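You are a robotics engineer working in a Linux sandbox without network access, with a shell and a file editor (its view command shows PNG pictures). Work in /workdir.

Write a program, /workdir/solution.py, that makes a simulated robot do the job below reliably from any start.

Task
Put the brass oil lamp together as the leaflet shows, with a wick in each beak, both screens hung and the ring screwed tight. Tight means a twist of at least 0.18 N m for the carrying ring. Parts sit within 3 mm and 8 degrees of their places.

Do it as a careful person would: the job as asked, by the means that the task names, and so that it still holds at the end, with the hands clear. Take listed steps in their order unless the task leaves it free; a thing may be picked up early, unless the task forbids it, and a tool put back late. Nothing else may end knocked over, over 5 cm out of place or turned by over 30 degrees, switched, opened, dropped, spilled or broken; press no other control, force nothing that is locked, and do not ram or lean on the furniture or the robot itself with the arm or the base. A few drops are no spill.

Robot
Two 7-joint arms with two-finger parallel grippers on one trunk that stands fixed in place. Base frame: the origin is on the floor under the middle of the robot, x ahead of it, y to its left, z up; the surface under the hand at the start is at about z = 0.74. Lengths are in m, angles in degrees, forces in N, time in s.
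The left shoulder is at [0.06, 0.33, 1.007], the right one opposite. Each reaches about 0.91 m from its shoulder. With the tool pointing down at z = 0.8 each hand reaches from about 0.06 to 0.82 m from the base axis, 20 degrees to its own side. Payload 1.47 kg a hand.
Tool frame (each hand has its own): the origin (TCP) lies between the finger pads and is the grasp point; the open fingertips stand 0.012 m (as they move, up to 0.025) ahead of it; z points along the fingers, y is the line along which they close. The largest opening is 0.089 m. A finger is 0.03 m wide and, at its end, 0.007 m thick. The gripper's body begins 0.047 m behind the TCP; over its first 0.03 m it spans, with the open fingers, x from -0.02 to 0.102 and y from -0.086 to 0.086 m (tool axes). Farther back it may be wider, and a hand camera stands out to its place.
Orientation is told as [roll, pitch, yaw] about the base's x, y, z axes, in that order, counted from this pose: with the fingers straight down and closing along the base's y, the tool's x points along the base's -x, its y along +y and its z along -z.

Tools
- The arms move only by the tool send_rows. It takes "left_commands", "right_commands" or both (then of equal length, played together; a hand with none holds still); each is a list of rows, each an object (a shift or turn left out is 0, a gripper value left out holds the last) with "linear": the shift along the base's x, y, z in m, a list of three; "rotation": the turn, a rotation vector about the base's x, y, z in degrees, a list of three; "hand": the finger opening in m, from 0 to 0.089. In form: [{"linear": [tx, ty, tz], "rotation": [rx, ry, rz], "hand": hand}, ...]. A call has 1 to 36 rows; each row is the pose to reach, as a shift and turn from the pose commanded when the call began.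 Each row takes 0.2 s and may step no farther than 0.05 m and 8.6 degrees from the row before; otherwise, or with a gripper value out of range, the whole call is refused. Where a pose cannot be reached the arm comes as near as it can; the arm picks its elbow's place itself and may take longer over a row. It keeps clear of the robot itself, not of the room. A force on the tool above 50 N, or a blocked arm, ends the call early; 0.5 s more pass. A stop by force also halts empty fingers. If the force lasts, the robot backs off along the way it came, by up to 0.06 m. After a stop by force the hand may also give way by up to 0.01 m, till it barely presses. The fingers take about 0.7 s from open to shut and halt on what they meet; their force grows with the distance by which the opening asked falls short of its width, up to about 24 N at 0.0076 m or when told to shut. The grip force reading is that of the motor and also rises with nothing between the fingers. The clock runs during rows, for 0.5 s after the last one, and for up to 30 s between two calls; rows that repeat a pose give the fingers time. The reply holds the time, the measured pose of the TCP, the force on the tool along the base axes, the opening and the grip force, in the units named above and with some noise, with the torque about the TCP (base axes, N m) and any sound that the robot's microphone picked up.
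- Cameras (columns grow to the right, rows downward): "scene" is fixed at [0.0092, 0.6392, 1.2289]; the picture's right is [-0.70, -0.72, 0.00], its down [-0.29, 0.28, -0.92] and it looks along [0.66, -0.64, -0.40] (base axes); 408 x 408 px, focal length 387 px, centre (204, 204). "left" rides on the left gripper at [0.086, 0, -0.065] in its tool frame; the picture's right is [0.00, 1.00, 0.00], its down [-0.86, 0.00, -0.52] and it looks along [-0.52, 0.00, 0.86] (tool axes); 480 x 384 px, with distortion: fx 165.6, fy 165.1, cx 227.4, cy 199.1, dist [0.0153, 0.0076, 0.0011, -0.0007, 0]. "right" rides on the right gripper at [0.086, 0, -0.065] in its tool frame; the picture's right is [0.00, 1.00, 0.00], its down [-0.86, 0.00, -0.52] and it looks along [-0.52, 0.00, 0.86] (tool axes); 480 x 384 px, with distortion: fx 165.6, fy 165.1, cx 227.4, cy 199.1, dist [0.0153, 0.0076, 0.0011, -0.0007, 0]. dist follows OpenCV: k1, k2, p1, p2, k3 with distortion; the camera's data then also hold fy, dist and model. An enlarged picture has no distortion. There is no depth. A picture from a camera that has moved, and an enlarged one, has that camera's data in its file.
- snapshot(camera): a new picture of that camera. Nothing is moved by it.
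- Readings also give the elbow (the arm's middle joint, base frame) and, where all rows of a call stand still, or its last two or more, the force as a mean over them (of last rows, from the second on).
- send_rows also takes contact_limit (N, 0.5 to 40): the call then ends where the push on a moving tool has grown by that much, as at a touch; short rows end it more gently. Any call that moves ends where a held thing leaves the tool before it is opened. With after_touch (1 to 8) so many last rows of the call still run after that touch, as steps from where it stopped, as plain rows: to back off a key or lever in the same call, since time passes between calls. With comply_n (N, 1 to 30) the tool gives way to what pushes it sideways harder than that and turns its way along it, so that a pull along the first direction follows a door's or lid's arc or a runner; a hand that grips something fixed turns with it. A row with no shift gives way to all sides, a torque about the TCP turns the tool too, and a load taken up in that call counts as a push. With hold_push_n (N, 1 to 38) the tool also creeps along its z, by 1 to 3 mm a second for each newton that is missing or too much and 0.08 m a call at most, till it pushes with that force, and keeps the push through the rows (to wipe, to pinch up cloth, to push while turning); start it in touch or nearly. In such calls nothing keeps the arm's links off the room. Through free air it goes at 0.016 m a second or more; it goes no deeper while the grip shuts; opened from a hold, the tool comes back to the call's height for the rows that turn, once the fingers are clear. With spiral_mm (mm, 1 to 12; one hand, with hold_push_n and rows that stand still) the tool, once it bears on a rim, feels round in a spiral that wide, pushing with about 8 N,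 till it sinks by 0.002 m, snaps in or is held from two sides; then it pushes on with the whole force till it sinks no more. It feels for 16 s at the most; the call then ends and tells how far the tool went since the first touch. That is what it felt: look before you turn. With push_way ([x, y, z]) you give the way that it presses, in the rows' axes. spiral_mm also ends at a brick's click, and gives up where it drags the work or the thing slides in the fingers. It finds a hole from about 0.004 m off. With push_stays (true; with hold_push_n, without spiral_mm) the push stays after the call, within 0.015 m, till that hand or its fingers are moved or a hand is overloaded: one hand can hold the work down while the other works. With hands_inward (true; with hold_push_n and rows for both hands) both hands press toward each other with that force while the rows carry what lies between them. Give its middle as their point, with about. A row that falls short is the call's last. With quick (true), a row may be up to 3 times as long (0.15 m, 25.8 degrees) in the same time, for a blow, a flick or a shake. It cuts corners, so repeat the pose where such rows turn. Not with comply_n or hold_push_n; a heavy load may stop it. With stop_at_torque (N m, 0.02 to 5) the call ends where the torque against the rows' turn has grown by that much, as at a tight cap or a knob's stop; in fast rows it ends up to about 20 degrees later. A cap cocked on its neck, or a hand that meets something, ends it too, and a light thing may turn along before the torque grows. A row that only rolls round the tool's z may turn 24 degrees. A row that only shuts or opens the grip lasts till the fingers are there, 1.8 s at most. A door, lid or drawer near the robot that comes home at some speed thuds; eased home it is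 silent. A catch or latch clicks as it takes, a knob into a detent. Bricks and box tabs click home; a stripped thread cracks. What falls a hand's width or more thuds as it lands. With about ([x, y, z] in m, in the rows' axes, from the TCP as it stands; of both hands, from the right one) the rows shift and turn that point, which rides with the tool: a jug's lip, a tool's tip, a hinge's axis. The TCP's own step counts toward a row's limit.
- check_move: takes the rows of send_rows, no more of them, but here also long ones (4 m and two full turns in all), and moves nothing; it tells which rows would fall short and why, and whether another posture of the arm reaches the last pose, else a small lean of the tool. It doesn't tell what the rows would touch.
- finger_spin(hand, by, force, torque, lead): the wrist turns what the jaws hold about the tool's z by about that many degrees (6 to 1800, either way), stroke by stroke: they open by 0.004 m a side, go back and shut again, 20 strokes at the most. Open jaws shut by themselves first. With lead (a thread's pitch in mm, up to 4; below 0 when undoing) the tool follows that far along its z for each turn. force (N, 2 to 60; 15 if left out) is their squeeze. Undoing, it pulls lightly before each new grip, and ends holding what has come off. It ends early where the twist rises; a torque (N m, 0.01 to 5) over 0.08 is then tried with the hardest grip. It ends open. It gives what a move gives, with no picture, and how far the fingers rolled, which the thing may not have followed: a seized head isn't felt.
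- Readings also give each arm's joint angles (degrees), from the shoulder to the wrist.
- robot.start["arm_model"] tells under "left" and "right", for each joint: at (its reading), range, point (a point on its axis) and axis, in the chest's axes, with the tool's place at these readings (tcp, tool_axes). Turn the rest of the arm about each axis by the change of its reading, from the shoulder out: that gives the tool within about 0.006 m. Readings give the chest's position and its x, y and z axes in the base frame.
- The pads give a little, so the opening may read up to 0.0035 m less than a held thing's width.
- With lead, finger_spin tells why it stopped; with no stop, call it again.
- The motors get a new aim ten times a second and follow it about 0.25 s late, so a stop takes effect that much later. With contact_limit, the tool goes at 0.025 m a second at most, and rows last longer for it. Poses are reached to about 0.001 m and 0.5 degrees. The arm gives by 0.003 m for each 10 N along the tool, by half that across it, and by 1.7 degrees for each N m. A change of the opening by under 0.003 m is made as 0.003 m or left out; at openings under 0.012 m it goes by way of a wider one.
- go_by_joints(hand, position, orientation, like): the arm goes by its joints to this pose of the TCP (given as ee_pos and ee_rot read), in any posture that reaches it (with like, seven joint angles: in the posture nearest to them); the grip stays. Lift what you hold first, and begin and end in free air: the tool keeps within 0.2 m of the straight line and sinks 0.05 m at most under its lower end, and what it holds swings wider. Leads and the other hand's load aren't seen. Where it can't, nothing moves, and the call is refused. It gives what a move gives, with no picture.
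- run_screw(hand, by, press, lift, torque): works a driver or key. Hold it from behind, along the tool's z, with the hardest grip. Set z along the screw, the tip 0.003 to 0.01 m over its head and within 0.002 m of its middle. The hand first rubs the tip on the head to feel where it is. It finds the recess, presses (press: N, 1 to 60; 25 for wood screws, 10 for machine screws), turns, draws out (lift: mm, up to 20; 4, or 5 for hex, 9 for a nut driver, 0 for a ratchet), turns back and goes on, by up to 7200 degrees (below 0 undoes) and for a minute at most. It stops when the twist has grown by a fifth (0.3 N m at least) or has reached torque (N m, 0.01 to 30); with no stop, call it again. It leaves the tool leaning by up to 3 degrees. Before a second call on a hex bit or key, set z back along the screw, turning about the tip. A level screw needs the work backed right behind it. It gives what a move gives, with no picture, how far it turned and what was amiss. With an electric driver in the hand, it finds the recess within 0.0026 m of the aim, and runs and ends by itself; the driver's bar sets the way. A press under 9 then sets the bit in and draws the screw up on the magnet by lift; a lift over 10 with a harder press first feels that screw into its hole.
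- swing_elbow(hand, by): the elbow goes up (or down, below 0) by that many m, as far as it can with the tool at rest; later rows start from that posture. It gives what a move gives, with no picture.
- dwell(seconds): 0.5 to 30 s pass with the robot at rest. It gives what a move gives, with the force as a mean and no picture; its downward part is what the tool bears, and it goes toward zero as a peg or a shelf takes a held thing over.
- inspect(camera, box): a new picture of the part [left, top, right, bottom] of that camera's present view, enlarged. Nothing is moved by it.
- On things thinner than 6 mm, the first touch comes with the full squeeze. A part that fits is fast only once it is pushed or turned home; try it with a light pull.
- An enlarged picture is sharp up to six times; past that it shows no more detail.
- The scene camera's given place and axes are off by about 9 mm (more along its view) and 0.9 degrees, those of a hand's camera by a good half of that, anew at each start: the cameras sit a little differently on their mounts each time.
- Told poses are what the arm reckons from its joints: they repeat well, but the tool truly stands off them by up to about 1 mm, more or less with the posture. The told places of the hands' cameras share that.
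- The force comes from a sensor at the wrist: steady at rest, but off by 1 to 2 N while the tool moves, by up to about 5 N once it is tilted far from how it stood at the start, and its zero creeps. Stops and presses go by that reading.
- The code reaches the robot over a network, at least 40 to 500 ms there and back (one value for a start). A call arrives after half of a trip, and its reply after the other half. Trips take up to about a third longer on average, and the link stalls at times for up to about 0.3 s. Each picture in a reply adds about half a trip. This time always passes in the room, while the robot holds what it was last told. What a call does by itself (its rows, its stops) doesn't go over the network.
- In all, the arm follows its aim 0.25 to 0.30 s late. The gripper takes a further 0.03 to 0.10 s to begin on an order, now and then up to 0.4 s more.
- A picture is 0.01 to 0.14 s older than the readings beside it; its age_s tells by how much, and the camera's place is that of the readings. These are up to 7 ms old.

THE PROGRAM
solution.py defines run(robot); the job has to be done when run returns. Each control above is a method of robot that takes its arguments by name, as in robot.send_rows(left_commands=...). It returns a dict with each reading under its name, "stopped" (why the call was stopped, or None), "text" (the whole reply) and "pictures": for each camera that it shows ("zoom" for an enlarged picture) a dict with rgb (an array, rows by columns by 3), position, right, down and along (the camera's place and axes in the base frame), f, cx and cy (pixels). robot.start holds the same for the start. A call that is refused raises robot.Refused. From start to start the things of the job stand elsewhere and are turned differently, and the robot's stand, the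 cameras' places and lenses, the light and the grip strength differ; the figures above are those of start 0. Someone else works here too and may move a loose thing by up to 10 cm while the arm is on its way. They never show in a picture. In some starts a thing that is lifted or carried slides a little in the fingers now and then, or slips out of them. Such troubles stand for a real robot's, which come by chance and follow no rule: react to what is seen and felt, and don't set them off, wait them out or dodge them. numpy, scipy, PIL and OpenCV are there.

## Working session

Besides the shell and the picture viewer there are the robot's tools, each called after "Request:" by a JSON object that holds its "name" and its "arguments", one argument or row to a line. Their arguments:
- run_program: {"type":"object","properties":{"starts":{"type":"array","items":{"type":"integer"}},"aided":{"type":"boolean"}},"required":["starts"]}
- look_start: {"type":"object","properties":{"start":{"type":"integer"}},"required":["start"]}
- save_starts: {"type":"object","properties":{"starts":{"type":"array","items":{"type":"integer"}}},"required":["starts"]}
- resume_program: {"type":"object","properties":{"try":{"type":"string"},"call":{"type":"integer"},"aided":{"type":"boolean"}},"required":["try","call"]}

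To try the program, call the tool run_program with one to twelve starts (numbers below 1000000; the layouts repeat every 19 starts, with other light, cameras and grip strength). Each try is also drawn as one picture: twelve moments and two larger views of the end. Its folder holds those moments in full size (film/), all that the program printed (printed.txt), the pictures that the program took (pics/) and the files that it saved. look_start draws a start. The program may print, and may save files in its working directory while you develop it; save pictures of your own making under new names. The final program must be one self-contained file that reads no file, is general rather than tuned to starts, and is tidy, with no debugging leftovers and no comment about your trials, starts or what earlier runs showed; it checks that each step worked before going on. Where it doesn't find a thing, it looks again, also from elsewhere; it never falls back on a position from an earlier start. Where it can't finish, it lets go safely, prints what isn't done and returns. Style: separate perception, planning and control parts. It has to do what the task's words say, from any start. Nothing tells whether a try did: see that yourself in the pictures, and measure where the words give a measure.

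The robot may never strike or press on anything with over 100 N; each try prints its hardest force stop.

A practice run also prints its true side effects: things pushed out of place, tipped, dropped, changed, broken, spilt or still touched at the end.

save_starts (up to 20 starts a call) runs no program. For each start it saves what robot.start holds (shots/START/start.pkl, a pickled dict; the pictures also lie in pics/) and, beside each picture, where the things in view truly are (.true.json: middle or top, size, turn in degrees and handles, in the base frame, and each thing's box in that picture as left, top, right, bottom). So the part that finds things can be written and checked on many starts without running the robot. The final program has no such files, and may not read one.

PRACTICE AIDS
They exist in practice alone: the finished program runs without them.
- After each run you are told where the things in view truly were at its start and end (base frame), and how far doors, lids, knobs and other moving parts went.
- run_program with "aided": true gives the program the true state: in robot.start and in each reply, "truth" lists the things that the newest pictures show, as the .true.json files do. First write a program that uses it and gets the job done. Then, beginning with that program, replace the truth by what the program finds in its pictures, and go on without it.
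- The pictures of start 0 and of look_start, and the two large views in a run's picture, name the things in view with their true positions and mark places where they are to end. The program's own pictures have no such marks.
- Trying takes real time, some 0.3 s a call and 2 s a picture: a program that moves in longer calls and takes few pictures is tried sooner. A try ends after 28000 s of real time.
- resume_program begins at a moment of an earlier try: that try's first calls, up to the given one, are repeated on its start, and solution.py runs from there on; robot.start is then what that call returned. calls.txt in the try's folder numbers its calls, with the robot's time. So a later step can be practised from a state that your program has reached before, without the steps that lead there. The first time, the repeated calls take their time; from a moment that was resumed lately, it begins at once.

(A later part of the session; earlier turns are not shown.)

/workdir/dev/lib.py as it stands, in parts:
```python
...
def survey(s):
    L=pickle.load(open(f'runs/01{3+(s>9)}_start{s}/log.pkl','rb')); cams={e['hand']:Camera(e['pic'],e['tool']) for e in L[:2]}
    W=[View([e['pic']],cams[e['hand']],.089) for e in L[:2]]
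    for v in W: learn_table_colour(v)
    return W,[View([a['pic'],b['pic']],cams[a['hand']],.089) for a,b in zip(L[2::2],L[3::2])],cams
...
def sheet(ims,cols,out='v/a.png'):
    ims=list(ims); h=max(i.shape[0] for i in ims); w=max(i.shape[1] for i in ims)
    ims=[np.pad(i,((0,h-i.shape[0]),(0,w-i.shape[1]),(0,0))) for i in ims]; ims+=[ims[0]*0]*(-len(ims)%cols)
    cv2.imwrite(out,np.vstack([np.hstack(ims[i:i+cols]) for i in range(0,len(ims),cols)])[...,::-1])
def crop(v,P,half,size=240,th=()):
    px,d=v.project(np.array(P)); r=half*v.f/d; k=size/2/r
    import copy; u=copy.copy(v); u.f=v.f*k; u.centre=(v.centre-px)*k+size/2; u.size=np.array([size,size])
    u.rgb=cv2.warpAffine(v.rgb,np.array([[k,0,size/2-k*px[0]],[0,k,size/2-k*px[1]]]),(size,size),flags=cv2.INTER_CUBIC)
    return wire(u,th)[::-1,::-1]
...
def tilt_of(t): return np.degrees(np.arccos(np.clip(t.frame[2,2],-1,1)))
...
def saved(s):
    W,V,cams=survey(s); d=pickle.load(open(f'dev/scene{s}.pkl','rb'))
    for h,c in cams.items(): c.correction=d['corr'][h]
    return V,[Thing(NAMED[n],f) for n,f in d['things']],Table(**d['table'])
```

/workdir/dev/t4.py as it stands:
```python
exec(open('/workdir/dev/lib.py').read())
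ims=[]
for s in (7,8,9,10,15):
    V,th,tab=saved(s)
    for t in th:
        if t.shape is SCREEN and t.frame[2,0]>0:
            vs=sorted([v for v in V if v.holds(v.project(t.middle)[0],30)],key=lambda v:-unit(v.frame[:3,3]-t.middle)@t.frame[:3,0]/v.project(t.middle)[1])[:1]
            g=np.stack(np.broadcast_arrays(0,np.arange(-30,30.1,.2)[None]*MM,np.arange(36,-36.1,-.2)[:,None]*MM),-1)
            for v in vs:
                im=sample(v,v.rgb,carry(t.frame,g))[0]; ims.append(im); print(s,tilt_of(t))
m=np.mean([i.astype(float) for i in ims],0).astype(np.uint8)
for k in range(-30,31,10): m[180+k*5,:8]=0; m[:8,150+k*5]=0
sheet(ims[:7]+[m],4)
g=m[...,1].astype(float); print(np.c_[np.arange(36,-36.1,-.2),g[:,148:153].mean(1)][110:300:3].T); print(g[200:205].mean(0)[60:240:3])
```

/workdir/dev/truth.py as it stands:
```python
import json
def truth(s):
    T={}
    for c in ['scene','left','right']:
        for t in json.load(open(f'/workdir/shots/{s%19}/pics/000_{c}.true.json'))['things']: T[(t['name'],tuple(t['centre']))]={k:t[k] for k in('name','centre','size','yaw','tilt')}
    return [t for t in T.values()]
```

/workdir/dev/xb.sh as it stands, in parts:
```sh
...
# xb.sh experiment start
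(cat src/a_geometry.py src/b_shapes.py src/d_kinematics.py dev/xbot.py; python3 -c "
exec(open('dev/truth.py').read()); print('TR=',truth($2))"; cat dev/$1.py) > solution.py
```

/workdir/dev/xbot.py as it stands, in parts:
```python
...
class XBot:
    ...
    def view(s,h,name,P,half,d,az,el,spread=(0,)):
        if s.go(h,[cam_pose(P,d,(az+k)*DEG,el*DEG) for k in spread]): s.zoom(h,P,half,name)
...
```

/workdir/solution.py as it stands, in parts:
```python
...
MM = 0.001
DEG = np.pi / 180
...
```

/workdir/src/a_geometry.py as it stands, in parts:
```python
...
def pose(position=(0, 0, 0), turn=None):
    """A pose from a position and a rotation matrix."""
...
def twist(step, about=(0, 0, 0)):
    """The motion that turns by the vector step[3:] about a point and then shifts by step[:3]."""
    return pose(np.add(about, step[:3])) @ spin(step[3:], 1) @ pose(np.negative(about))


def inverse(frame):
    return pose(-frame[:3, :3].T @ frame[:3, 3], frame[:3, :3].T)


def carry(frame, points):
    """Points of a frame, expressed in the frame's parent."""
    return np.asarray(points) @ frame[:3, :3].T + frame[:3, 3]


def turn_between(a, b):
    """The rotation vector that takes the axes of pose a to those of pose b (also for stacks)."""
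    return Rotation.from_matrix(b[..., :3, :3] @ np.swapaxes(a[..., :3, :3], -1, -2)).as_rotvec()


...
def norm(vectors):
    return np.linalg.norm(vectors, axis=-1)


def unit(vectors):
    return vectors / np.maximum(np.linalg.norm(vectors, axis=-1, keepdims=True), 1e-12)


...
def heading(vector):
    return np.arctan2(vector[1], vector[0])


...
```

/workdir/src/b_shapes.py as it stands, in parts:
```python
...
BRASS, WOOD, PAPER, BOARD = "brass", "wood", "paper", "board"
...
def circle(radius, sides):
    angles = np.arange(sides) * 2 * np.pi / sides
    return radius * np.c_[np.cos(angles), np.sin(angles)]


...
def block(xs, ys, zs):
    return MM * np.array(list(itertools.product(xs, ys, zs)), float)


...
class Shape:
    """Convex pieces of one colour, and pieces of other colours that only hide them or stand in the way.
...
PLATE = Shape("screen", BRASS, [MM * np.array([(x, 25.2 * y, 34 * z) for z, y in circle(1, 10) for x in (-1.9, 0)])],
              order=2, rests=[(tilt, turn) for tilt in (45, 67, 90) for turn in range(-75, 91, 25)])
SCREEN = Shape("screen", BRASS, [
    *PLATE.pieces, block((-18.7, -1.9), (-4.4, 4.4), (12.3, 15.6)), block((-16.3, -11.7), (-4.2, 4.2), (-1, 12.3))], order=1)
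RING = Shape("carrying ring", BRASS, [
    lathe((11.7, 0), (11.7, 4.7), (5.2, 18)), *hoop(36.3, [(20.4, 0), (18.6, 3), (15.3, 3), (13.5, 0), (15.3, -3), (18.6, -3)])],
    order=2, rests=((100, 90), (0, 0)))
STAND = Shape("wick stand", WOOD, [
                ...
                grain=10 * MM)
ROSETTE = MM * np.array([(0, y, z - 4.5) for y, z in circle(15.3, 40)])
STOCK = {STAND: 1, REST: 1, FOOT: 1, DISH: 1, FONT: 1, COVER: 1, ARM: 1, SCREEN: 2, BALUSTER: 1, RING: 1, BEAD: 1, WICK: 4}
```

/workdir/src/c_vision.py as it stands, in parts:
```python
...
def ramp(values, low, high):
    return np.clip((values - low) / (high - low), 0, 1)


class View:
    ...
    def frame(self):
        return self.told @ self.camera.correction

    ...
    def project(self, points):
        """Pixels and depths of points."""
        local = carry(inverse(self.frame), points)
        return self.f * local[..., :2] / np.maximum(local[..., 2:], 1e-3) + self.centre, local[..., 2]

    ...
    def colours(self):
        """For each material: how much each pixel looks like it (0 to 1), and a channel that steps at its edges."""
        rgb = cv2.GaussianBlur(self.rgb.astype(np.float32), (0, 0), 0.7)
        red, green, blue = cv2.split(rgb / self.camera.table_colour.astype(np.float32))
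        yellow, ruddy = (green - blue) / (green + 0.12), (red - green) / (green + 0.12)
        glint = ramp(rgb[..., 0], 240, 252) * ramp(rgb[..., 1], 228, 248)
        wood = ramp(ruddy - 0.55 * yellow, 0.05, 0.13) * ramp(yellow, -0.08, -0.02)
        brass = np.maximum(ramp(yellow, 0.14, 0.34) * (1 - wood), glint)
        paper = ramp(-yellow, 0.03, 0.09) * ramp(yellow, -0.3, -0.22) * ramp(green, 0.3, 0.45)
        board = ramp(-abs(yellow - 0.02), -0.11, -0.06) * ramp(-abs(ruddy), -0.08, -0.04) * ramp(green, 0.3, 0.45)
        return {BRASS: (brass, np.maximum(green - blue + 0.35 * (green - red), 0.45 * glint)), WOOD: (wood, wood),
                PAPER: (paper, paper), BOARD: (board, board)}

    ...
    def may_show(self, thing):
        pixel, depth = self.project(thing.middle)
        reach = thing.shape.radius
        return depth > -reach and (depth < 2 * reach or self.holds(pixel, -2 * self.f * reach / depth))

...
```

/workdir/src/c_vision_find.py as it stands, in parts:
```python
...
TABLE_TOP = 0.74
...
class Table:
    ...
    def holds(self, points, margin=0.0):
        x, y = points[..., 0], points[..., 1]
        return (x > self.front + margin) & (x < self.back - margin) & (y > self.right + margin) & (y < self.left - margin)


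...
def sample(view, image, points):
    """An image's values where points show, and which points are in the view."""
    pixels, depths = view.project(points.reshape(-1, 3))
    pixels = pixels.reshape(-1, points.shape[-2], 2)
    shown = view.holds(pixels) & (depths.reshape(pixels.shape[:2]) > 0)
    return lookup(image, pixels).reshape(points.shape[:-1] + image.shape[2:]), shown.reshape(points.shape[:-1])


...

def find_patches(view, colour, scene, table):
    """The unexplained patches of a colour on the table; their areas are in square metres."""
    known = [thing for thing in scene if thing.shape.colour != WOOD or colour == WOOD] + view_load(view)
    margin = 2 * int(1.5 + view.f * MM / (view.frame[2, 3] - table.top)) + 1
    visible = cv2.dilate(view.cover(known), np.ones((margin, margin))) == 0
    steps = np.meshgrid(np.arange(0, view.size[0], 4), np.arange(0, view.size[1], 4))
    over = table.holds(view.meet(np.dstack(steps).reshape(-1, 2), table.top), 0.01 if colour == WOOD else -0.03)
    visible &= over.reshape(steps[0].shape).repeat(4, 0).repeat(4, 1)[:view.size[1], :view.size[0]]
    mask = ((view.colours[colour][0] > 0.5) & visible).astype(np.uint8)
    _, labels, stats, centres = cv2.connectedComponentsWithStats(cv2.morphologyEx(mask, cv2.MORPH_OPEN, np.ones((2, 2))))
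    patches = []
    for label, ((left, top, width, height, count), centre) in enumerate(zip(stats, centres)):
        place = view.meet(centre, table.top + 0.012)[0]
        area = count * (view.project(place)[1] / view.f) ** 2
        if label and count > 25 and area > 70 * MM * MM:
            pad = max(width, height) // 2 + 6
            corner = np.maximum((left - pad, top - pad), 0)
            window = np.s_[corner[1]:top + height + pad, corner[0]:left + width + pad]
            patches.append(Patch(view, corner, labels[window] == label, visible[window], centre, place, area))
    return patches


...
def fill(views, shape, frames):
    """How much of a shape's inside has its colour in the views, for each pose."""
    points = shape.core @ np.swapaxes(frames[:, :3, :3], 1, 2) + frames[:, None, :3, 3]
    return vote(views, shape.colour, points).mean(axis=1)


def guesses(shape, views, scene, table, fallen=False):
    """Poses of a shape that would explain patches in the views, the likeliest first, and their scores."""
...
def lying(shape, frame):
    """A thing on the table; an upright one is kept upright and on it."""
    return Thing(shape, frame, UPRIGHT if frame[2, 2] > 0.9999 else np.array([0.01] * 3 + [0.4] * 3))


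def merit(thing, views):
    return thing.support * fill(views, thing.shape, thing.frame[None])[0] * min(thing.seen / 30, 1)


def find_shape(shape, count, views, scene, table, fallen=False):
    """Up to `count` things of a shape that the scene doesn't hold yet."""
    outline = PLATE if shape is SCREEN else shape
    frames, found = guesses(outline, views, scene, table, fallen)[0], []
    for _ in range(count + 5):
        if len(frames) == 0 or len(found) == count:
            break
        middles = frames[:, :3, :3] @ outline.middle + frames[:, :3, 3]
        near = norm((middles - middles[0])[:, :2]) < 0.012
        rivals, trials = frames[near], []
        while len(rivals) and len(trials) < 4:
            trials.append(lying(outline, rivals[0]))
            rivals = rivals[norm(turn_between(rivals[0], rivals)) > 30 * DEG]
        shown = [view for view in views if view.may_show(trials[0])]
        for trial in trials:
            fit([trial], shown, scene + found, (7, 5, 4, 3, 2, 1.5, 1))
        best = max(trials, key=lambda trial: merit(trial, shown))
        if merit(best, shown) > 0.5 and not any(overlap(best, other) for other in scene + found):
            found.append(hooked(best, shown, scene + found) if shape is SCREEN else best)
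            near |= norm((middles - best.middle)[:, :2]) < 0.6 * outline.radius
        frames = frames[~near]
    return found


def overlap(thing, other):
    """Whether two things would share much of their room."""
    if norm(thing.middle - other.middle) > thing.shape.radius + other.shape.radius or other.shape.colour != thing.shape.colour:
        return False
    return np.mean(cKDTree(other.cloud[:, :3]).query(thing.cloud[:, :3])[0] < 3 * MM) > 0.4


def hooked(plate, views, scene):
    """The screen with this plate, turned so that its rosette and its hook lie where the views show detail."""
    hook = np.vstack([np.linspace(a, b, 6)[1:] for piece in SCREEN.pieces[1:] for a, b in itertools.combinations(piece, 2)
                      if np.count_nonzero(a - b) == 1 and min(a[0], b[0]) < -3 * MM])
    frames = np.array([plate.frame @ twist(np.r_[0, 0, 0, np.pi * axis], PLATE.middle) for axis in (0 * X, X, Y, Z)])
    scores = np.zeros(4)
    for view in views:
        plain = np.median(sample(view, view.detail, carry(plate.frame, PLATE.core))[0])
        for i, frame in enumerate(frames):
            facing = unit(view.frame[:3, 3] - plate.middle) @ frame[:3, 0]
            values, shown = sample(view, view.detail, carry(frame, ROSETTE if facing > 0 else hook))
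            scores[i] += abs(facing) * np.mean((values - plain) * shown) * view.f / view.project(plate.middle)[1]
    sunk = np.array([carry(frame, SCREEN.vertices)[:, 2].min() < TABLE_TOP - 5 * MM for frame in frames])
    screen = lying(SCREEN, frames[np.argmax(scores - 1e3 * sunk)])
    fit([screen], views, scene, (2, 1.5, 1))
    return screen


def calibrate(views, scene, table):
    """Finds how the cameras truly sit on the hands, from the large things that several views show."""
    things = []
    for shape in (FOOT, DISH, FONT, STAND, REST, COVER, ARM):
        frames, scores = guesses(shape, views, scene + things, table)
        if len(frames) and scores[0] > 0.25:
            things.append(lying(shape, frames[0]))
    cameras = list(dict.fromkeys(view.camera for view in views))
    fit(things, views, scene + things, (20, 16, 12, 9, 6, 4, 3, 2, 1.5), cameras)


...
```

View /workdir/v/a.png

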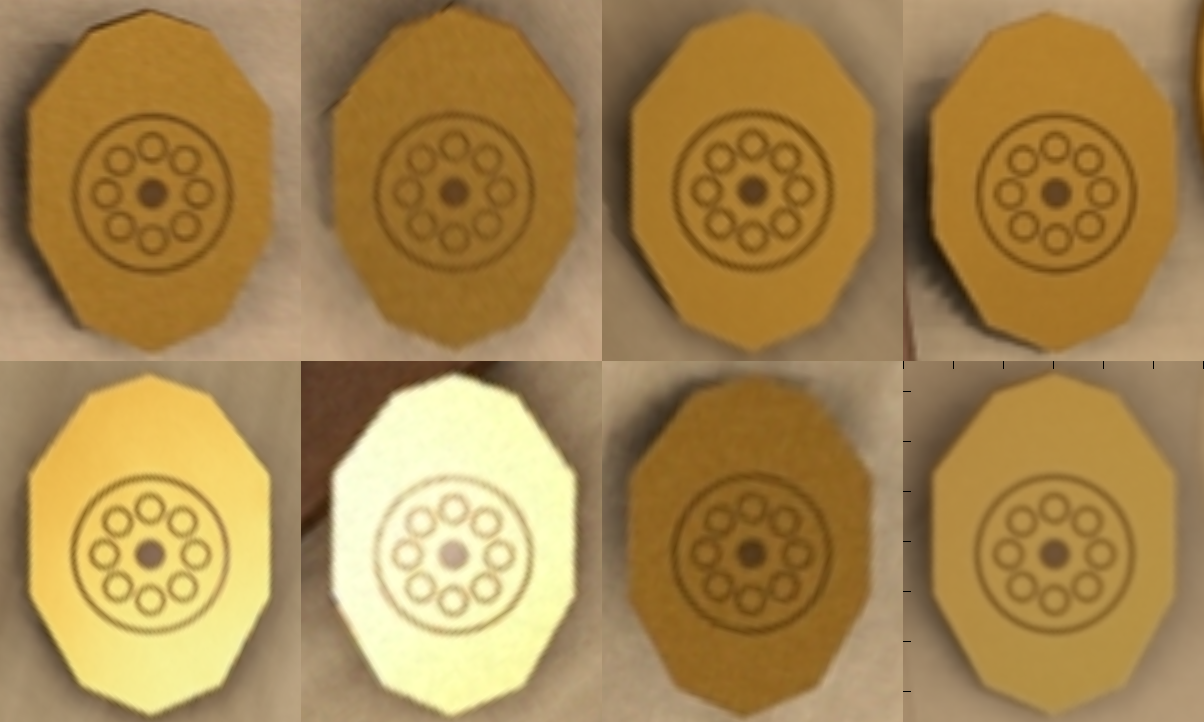

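```bash
cd /workdir && cat >> dev/t4.py <<'E'
A=np.mean([ (lambda r:ramp((r[...,1]-r[...,2])/(r[...,1]+20),np.median(((r[...,1]-r[...,2])/(r[...,1]+20))[:20,:30]),np.median(((r[...,1]-r[...,2])/(r[...,1]+20))[60:90,130:170])))(i.astype(float)) for i in ims[:4]+ims[6:]],0)
A=(A+A[:,::-1])/2
from scipy.optimize import least_squares
c=max(cv2.findContours((A>.5).astype(np.uint8),cv2.RETR_EXTERNAL,cv2.CHAIN_APPROX_NONE)[0],key=len)[:,0]
P=np.c_[abs(c[:,0]-150)/5,(180-c[:,1])/5]
def res(p):
    V=np.array([(0,p[0]),p[1:3],p[3:5],p[5:7],p[7:9],(0,p[9])]); n=unit(np.diff(V,axis=0)[:,::-1]*(-1,1))
    return ((P[:,None]-V[:-1])*n).sum(-1).max(1)+.1
r=least_squares(res,[33.4,12,29,24,13.6,24,-9.8,13.6,-28.6,-34.8]); print(r.x,r.fun.std())
E
python3 dev/t4.py | tail -1
```

```text
[ 34.16  12.3   30.14  24.4   13.87  24.35 -10.56  14.25 -28.25 -34.36] 0.12027736279049882
```

```bash
cd /workdir && python3 - <<'E'
p='src/b_shapes.py'; s=open(p).read()
a=s.index('SCREEN = Shape('); b=s.index('RING = Shape(')
s=s[:a]+'''SCREEN = Shape("screen", BRASS, [
    MM * np.array([(x, side * y, z) for x in (-1.9, 0) for side in (1, -1)
                   for y, z in ((0, 34), (12.2, 30), (24.1, 13.8), (24.1, -10.5), (14.1, -28.1), (0, -34))]),
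    block((-18.7, -1.9), (-4.4, 4.4), (12.3, 15.6)), block((-16.3, -11.7), (-4.2, 4.2), (-1, 12.3))], order=1)
'''+s[b:]
s=s.replace('ROSETTE = MM * np.array([(0, y, z - 4.5) for y, z in circle(15.3, 40)])\n','')
open(p,'w').write(s)
p='src/c_vision_find.py'; s=open(p).read()
a=s.index('def hooked('); b=s.index('def calibrate(')
s=s[:a]+'''def rosette_match(view, frame):
    """How well the face of a screen in this pose shows the engraved rosette (a correlation, up to 1)."""
    y, z = np.meshgrid(*[np.arange(-18, 18.1, 0.5)] * 2)
    radius = np.hypot(y, z)
    petals = norm(np.dstack([y, z])[:, :, None] - circle(9.2, 8))
    engraved = (radius < 3) | (abs(radius - 15.5) < 0.5) | (abs(petals - 2.9) < 0.4).any(axis=2)
    colours, shown = sample(view, view.rgb, carry(frame, MM * np.dstack([0 * y, y, z - 2.5])))
    if shown.mean() < 0.95:
        return 0.0
    fine = [cv2.GaussianBlur(image, (0, 0), 1.2) - cv2.GaussianBlur(image, (0, 0), 7)
            for image in (np.log(colours.sum(axis=2) + 30.0).astype(np.float32), -engraved.astype(np.float32))]
    return cv2.matchTemplate(fine[0], fine[1][2:-2, 2:-2], cv2.TM_CCOEFF_NORMED).max()


def hook_match(view, frame):
    """How much detail a view shows along the edges of the hook of a screen in this pose."""
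    edges = np.vstack([np.linspace(a, b, 6)[1:] for piece in SCREEN.pieces[1:] for a, b in itertools.combinations(piece, 2)
                       if np.count_nonzero(a - b) == 1 and min(a[0], b[0]) < -3 * MM])
    values, shown = sample(view, view.detail, carry(frame, edges))
    return np.mean((values - np.median(sample(view, view.detail, carry(frame, PLATE.core))[0])) * shown)


def hooked(plate, views, scene):
    """The screen with this plate, turned so that its rosette and its hook lie where the views show them."""
    trials = [lying(SCREEN, plate.frame @ twist(np.r_[0, 0, 0, np.pi * axis], PLATE.middle)) for axis in (0 * X, X, Y, Z)]
    scores = []
    for trial in trials:
        fit([trial], views, scene, (2, 1.5, 1))
        facing = [unit(view.frame[:3, 3] - trial.middle) @ trial.frame[:3, 0] for view in views]
        rosette = max([rosette_match(view, trial.frame) for view, f in zip(views, facing) if f > 0.3], default=0)
        hook = sorted(hook_match(view, trial.frame) for view, f in zip(views, facing) if f < -0.2)[-3:]
        sunk = carry(trial.frame, SCREEN.vertices)[:, 2].min() < TABLE_TOP - 4 * MM
        scores.append(trial.support + 2 * ramp(rosette, 0.4, 0.9) + 3 * sum(hook) / max(len(hook), 1) - sunk)
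    return trials[np.argmax(scores)]


'''+s[b:]
a=s.index('def find_shape('); b=s.index('def overlap(')
s=s[:a]+'''def find_shape(shape, count, views, scene, table, fallen=False):
    """Up to `count` things of a shape that the scene doesn't hold yet, the best matches first."""
    outline = PLATE if shape is SCREEN else shape
    frames, matches = guesses(outline, views, scene, table, fallen)[0], []
    for _ in range(count + 5):
        if len(frames) == 0 or sum(score > 0.65 for score, _ in matches) >= count:
            break
        middles = frames[:, :3, :3] @ outline.middle + frames[:, :3, 3]
        near = norm((middles - middles[0])[:, :2]) < 0.012
        rivals, trials = frames[near], []
        while len(rivals) and len(trials) < 4:
            trials.append(lying(outline, rivals[0]))
            rivals = rivals[norm(turn_between(rivals[0], rivals)) > 30 * DEG]
        shown = [view for view in views if view.may_show(trials[0])]
        for trial in trials:
            fit([trial], shown, scene + [match for _, match in matches if norm(match.middle - trial.middle) > outline.radius],
                (7, 5, 4, 3, 2, 1.5, 1))
        best = max(trials, key=lambda trial: merit(trial, shown))
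        if merit(best, shown) > 0.5:
            matches.append((merit(best, shown), best))
            near |= norm((middles - best.middle)[:, :2]) < 0.6 * outline.radius
        frames = frames[~near]
    found = []
    for _, best in sorted(matches, key=lambda match: -match[0]):
        if len(found) < count and not any(overlap(best, other) for other in scene + found):
            found.append(hooked(best, [view for view in views if view.may_show(best)], scene + found) if shape is SCREEN else best)
    return found


'''+s[b:]
open(p,'w').write(s)
E
export OMP_NUM_THREADS=1 OPENBLAS_NUM_THREADS=1; (python3 dev/tfind.py 0 1 2 3 4 5 6 7 8 9 > /tmp/a.txt 2>&1 &  python3 dev/tfind.py 10 11 12 13 14 15 16 17 18 > /tmp/b.txt 2>&1; wait); cat /tmp/a.txt /tmp/b.txt
```

```text
0 T 0.386 1.114 -0.696 0.512 leaf [ 0.87 -0.29] -1 t=1,2,12 n=16 worst 1.6 minmerit 0.65 
1 T 0.286 0.990 -0.748 0.460 leaf [ 0.73 -0.38] -1 t=0,2,14 n=16 worst 2.3 minmerit 0.73 
2 T 0.346 1.050 -0.644 0.560 leaf [ 0.76 -0.42] 6 t=1,2,11 n=16 worst 2.0 minmerit 0.67 
3 T 0.350 1.050 -0.744 0.452 leaf [ 0.79 -0.35] -2 t=1,2,13 n=15 worst 2.2 minmerit 0.59  MISSING oil font
4 T 0.334 1.050 -0.656 0.556 leaf [ 0.78 -0.38] 10 t=1,2,11 n=16 worst 1.9 minmerit 0.58 
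5 T 0.198 0.890 -0.560 0.660 leaf [ 0.63 -0.19] 0 t=1,2,10 n=16 worst 2.2 minmerit 0.57  [oil font 3.1mm tilt 0/0] leaflet [1.83 0.25]
6 T 0.294 0.990 -0.760 0.452 leaf [ 0.77 -0.39] -2 t=1,3,11 n=16 worst 2.3 minmerit 0.68 
7 T 0.342 1.066 -0.616 0.596 leaf [ 0.79 -0.37] 7 t=1,2,9 n=16 worst 1.6 minmerit 0.66 
8 T 0.390 1.094 -0.704 0.504 leaf [ 0.83 -0.48] -10 t=1,2,13 n=16 worst 1.6 minmerit 0.58 
9 T 0.294 0.990 -0.752 0.464 leaf [ 0.73 -0.4 ] -7 t=1,3,11 n=16 worst 1.9 minmerit 0.58 
10 T 0.246 0.958 -0.656 0.552 leaf [ 0.7  -0.37] 1 t=1,2,12 n=16 worst 1.6 minmerit 0.65 
11 T 0.338 1.046 -0.712 0.500 leaf [ 0.77 -0.4 ] -14 t=1,2,18 n=16 worst 1.6 minmerit 0.62 
12 T 0.246 0.942 -0.696 0.500 leaf [ 0.7  -0.45] 7 t=1,3,11 n=16 worst 2.5 minmerit 0.60  [oil font 3.4mm tilt 0/0] leaflet [-0.12  1.69]
13 T 0.334 1.054 -0.648 0.572 leaf [ 0.81 -0.35] -4 t=0,2,11 n=16 worst 2.2 minmerit 0.65  [lamp screen 4.4mm tilt 133/133]
14 T 0.382 1.086 -0.656 0.564 leaf [ 0.86 -0.24] 2 t=1,5,13 n=16 worst 2.3 minmerit 0.57  [wick holder 211.7mm tilt 0/0] [carrying ring 2.6mm tilt 100/100]
15 T 0.246 0.938 -0.700 0.508 leaf [ 0.67 -0.43] 2 t=1,3,12 n=16 worst 1.8 minmerit 0.55 
16 T 0.342 1.062 -0.700 0.508 leaf [ 0.83 -0.33] 1 t=1,3,11 n=16 worst 2.5 minmerit 0.60 
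17 T 0.342 1.038 -0.752 0.452 leaf [ 0.83 -0.43] 0 t=1,3,11 n=16 worst 2.5 minmerit 0.59  [wick holder 3.4mm tilt 0/0] [screen arm 3.8mm tilt 0/0] [carrying ring 2.8mm tilt 100/100]
18 T 0.350 1.046 -0.736 0.452 leaf [ 0.77 -0.45] 1 t=1,3,14 n=16 worst 1.7 minmerit 0.61  [oil font 3.6mm tilt 0/0]
```

```bash
cd /workdir && cat > dev/t4.py <<'E'
exec(open('/workdir/dev/lib.py').read())
ims=[]
def row(V,P,half,th,n=4,size=200):
    vs=sorted([v for v in V if v.holds(v.project(P)[0],10)],key=lambda v:v.project(P)[1])[:n]
    r=[crop(v,P,half,size,th) for v in vs]; return r+[r[0]*0]*(n-len(r))
for s in (3,12,18):
    V,th,tab=saved(s); t=[a for a in truth(s) if a['name']=='oil font'][0]; print(t,[(a.middle*1000,np.degrees(heading(a.frame[:2,0]))) for a in th if a.shape is FONT])
    ims+=row(V,np.array(t['centre']),.07,[a for a in th if a.shape is FONT],6 )
V,th,tab=saved(14); T=[np.array(a['centre']) for a in truth(14) if a['name']=='wick holder']; Ws=[a for a in th if a.shape is WICK]
for P in T:
    if min(norm(P-a.middle) for a in Ws)>.01: ims+=row(V,P,.05,th,3); print(P)
for a in Ws:
    if min(norm(P-a.middle) for P in T)>.01: ims+=row(V,a.middle,.05,th,3); print(a.middle,merit(a,V))
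sheet(ims,6)
E
python3 dev/t4.py
```

```text
{'name': 'oil font', 'centre': [0.543, 0.296, 0.755], 'size': [0.116, 0.116, 0.03], 'yaw': 56.0, 'tilt': 0} []
{'name': 'oil font', 'centre': [0.395, 0.385, 0.755], 'size': [0.116, 0.116, 0.03], 'yaw': 101.0, 'tilt': 0} [(array([394.69, 381.61, 754.99]), np.float64(10.532406387457188))]
{'name': 'oil font', 'centre': [0.519, 0.304, 0.755], 'size': [0.116, 0.116, 0.03], 'yaw': 51.0, 'tilt': 0} [(array([522.14, 302.25, 755.  ]), np.float64(50.38766829697384))]
[ 0.42 -0.27  0.76]
[ 0.87 -0.29  0.76] 0.0
```

View /workdir/v/a.png

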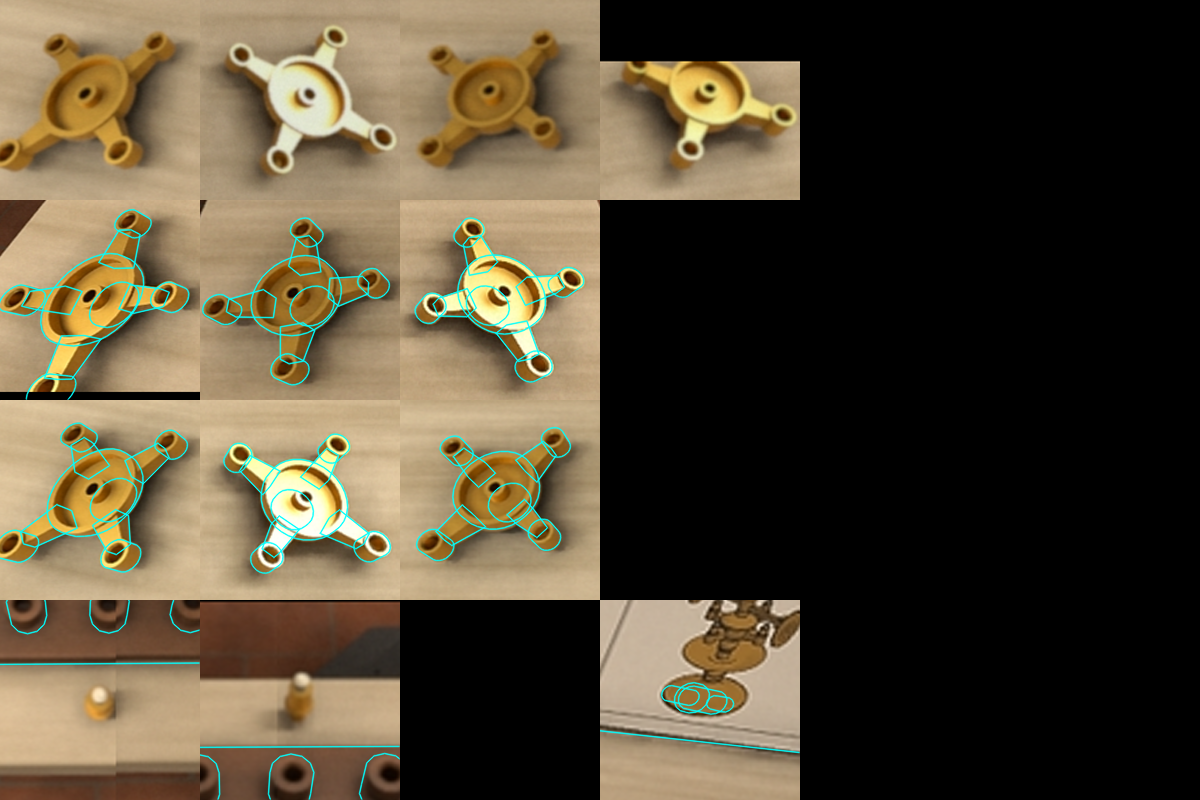

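```bash
cd /workdir && cat > dev/t4.py <<'E'
exec(open('/workdir/dev/lib.py').read())
for s,shape,P in ((3,FONT,(.543,.296,.755)),(14,WICK,(.42,-.27,.757))):
    V,th,tab=saved(s); sc=[a for a in th if a.shape is not shape]
    fr,scores=guesses(shape,V,sc,tab); m=fr[:,:3,:3]@shape.middle+fr[:,:3,3]; near=norm(m-P)<.02
    print(s,len(fr),near.sum(),scores[near][:3],np.flatnonzero(near)[:3],scores[:3])
    for v in V: print([(p.place,round(p.area*1e6)) for p in find_patches(v,BRASS,sc,tab) if norm(p.place-P)<.06])
    for f in fr[near][:3]:
        t=lying(shape,f); sh=[v for v in V if v.may_show(t)]; fit([t],sh,sc,(7,5,4,3,2,1.5,1)); print(t.middle*1000,tilt_of(t),t.support,t.seen,fill(sh,shape,t.frame[None]))
E
python3 dev/t4.py
```

```text
3 24 14 [0.34 0.34 0.33] [0 1 2] [0.34 0.34 0.33]
[(array([0.55, 0.3 , 0.75]), 4585)]
[(array([0.54, 0.31, 0.75]), 5335)]
[(array([0.58, 0.27, 0.75]), 88), (array([0.56, 0.33, 0.75]), 303), (array([0.56, 0.3 , 0.75]), 72), (array([0.53, 0.29, 0.75]), 2454)]
[(array([0.57, 0.33, 0.75]), 126), (array([0.54, 0.27, 0.75]), 299), (array([0.53, 0.32, 0.75]), 351)]
[]
[]
[]
[]
[542.34 297.57 755.  ] 0.00032292852512090075 0.6922836392424827 430 [0.69]
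[542.35 297.57 755.  ] 0.00033150393676080464 0.692354078071062 430 [0.69]
[542.34 297.57 755.  ] 0.0003056891204583363 0.6922909492670104 430 [0.69]
14 344 18 [0.36 0.26 0.18] [ 20  49 133] [0.63 0.59 0.53]
[]
[]
[]
[(array([ 0.42, -0.27,  0.75]), 145)]
[(array([ 0.42, -0.27,  0.75]), 98)]
[]
[]
[(array([ 0.42, -0.27,  0.75]), 155)]
[ 421.84 -271.94  757.  ] 6.756149900076093e-05 0.7267963886260986 44 [0.71]
[ 418.1  -271.54  746.15] 99.88050537363716 0.3230411529541016 45 [0.64]
[ 421.84 -271.94  757.  ] 6.751293048208258e-05 0.7267160632393577 44 [0.71]
```

```bash
cd /workdir && cat > dev/t4.py <<'E'
exec(open('/workdir/dev/lib.py').read())
for s in range(19):
    W,V,cams=survey(s)
    for h,c in cams.items():
        A=np.concatenate([cv2.blur(v.rgb,(3,3)).reshape(-1,3) for v in V if v.camera is c]); o=np.argsort(A.astype(int).sum(1))
        print(s,h,c.table_colour.round(),A[o[-300:]].mean(0).round(),A[o[-3000:-2700]].mean(0).round(),end=' | ')
    print()
E
python3 dev/t4.py
```

```text
0 left [208. 178. 139.] [255. 255. 217.] [251. 247. 206.] | 0 right [177. 156. 125.] [255. 255. 255.] [254. 254. 241.] | 
1 left [183. 161. 122.] [252. 255. 224.] [252. 254. 203.] | 1 right [182. 154. 118.] [255. 255. 249.] [253. 251. 183.] | 
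2 left [210. 178. 135.] [255. 255. 255.] [255. 254. 236.] | 2 right [186. 157. 118.] [255. 255. 255.] [254. 254. 234.] | 
3 left [173. 151. 117.] [250. 255. 213.] [243. 247. 199.] | 3 right [166. 142. 107.] [244. 243. 216.] [241. 237. 166.] | 
4 left [180. 156. 120.] [255. 255. 249.] [255. 255. 222.] | 4 right [150. 128.  96.] [231. 232. 212.] [222. 219. 151.] | 
5 left [191. 161. 126.] [255. 254. 222.] [254. 254. 188.] | 5 right [150. 129.  98.] [254. 254. 206.] [251. 246. 152.] | 
6 left [160. 147. 121.] [221. 235. 209.] [214. 227. 185.] | 6 right [171. 147. 110.] [255. 254. 238.] [239. 227. 147.] | 
7 left [201. 173. 138.] [255. 255. 252.] [255. 255. 238.] | 7 right [158. 132. 102.] [242. 236. 221.] [238. 232. 190.] | 
8 left [197. 166. 125.] [255. 255. 244.] [253. 253. 204.] | 8 right [167. 140. 104.] [255. 255. 243.] [247. 226. 138.] | 
9 left [198. 170. 135.] [255. 255. 237.] [254. 253. 187.] | 9 right [165. 143. 110.] [255. 255. 238.] [243. 242. 174.] | 
10 left [177. 146. 108.] [255. 251. 199.] [252. 243. 171.] | 10 right [154. 131.  99.] [252. 254. 230.] [251. 252. 192.] | 
11 left [181. 159. 123.] [253. 255. 243.] [253. 255. 223.] | 11 right [154. 126.  93.] [255. 250. 232.] [252. 245. 207.] | 
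12 left [170. 146. 111.] [254. 254. 220.] [250. 250. 190.] | 12 right [137. 117.  88.] [240. 242. 220.] [228. 229. 203.] | 
13 left [203. 173. 136.] [255. 255. 255.] [255. 255. 231.] | 13 right [192. 163. 127.] [255. 255. 242.] [254. 253. 197.] | 
14 left [175. 150. 118.] [255. 255. 252.] [254. 255. 223.] | 14 right [171. 145. 109.] [255. 255. 253.] [255. 255. 217.] | 
15 left [131. 112.  83.] [188. 187. 155.] [188. 183. 117.] | 15 right [185. 157. 119.] [255. 255. 222.] [254. 252. 177.] | 
16 left [184. 159. 124.] [255. 255. 228.] [254. 254. 211.] | 16 right [186. 156. 117.] [255. 250. 222.] [253. 242. 161.] | 
17 left [174. 145. 110.] [246. 242. 204.] [238. 234. 186.] | 17 right [187. 159. 120.] [255. 255. 255.] [251. 252. 226.] | 
18 left [177. 155. 120.] [255. 255. 245.] [252. 254. 220.] | 18 right [189. 157. 118.] [255. 255. 253.] [255. 254. 204.] | 
```

```bash
cd /workdir && python3 - <<'E'
p='src/c_vision.py'; s=open(p).read()
s=s.replace("glint = ramp(rgb[..., 0], 240, 252) * ramp(rgb[..., 1], 228, 248)","glint = np.maximum(ramp(rgb[..., 0], 240, 252) * ramp(rgb[..., 1], 228, 248), ramp(green, 1.38, 1.52))")
open(p,'w').write(s)
p='src/c_vision_find.py'; s=open(p).read()
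s=s.replace("if label and count > 25 and area > 70 * MM * MM:","if label and count > 25 and area > 70 * MM * MM and not behind_leaflet(place, scene):")
s=s.replace('''def find_patches(''','''def behind_leaflet(place, scene):
    local = [carry(inverse(thing.frame), place) for thing in scene if thing.shape is LEAFLET]
    return any(x > 0 and abs(y) < 0.215 for x, y, _ in local)


def find_patches(''')
s=s.replace("if merit(best, shown) > 0.5:","if merit(best, shown) > 0.4:")
open(p,'w').write(s)
E
export OMP_NUM_THREADS=1 OPENBLAS_NUM_THREADS=1; (python3 dev/tfind.py 0 1 2 3 4 5 6 7 8 9 > /tmp/a.txt 2>&1 &  python3 dev/tfind.py 10 11 12 13 14 15 16 17 18 > /tmp/b.txt 2>&1; wait); cat /tmp/a.txt /tmp/b.txt | cut -d' ' -f1,11-
cat > dev/t4.py <<'E'
exec(open('/workdir/dev/lib.py').read())
ims=[]
for s in (4,6,9,11,12,14,16,18):
    V,th,tab=saved(s)
    for t in th:
        if t.shape is SCREEN and not (t.frame[2,0]>0 and abs(t.frame[2,1])<.1):
            vs=sorted([v for v in V if v.holds(v.project(t.middle)[0],25)],key=lambda v:v.project(t.middle)[1])[:4]
            row=[crop(v,t.middle,.05,180,[t]) for v in vs]; row+=[row[0]*0]*(4-len(row)); ims+=row
            print(s,t.middle*1000,t.frame[2,:3],[(a['centre'],a['yaw'],a['tilt']) for a in truth(s) if a['name']=='lamp screen' and norm(t.middle-a['centre'])<.03],np.degrees([heading(t.frame[:,k]) for k in range(3)]))
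sheet(ims,8)
E
python3 dev/t4.py
```

```text
0 -1 t=1,2,13 n=16 worst 1.6 minmerit 0.67 
1 -1 t=0,4,14 n=16 worst 2.3 minmerit 0.73 
2 6 t=1,2,9 n=16 worst 2.1 minmerit 0.67 
3 -2 t=1,2,8 n=16 worst 2.3 minmerit 0.57 
4 10 t=0,2,13 n=16 worst 2.0 minmerit 0.66 
5 0 t=0,2,8 n=16 worst 2.3 minmerit 0.66  [oil font 3.2mm tilt 0/0] leaflet [1.83 0.25]
6 -2 t=1,2,9 n=16 worst 2.3 minmerit 0.68 
7 9 t=0,2,10 n=16 worst 1.6 minmerit 0.69 
8 -10 t=0,2,10 n=16 worst 1.6 minmerit 0.64 
9 ] -7 t=1,2,9 n=16 worst 1.9 minmerit 0.64 
10 -0.37] 1 t=1,2,10 n=16 worst 1.6 minmerit 0.64 
11 ] -14 t=0,2,12 n=16 worst 1.5 minmerit 0.62 
12 -0.45] 7 t=1,2,10 n=16 worst 2.4 minmerit 0.68  [oil font 3.3mm tilt 0/0] leaflet [-0.12  1.69]
13 -4 t=0,2,11 n=16 worst 2.2 minmerit 0.65  [lamp screen 4.4mm tilt 133/133]
14 2 t=0,2,8 n=16 worst 2.3 minmerit 0.59  [carrying ring 2.7mm tilt 100/100]
15 2 t=1,3,9 n=16 worst 1.7 minmerit 0.54 
16 1 t=0,2,8 n=16 worst 2.4 minmerit 0.60 
17 0 t=0,2,7 n=16 worst 2.5 minmerit 0.57  [wick holder 3.4mm tilt 0/0] [screen arm 3.8mm tilt 0/0] [carrying ring 2.8mm tilt 100/100]
18 1 t=0,3,12 n=16 worst 1.7 minmerit 0.65  [oil font 3.6mm tilt 0/0]
4 [ 653.25 -178.47  758.55] [ 0.36 -0.93  0.01] [([0.653, -0.179, 0.76], 97.0, 90)] [  96.61   99.11 -173.07]
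6 [ 417.08 -281.25  747.68] [0.84 0.47 0.28] [([0.417, -0.282, 0.748], -45.0, 75)] [ -43.95  101.14 -159.95]
9 [ 651.63 -248.12  758.39] [-0.94  0.23  0.26] [([0.651, -0.248, 0.759], 171.0, 75)] [ 171.77 -137.03  129.32]
11 [ 522.03 -241.92  757.32] [-0.92 -0.39 -0.  ] [([0.523, -0.242, 0.758], 18.0, 90)] [  17.62 -161.7   108.2 ]
12 [ 451.21 -269.8   750.07] [-1.    0.03 -0.02] [([0.452, -0.269, 0.749], -135.0, 90)] [119.17  81.81  -8.16]
14 [ 725.17 -342.24  754.91] [-0.95 -0.26  0.14] [([0.726, -0.341, 0.756], 91.0, 83)] [  89.2  -120.48  151.74]
16 [ 722.34 -271.54  756.76] [-0.95  0.19  0.24] [([0.722, -0.272, 0.758], 175.0, 77)] [ 178.36 -128.29  139.05]
18 [ 580.12 -313.43  747.65] [ 0.87 -0.35  0.35] [([0.58, -0.313, 0.747], 138.0, 70)] [ 138.78 -172.04  -90.23]
```

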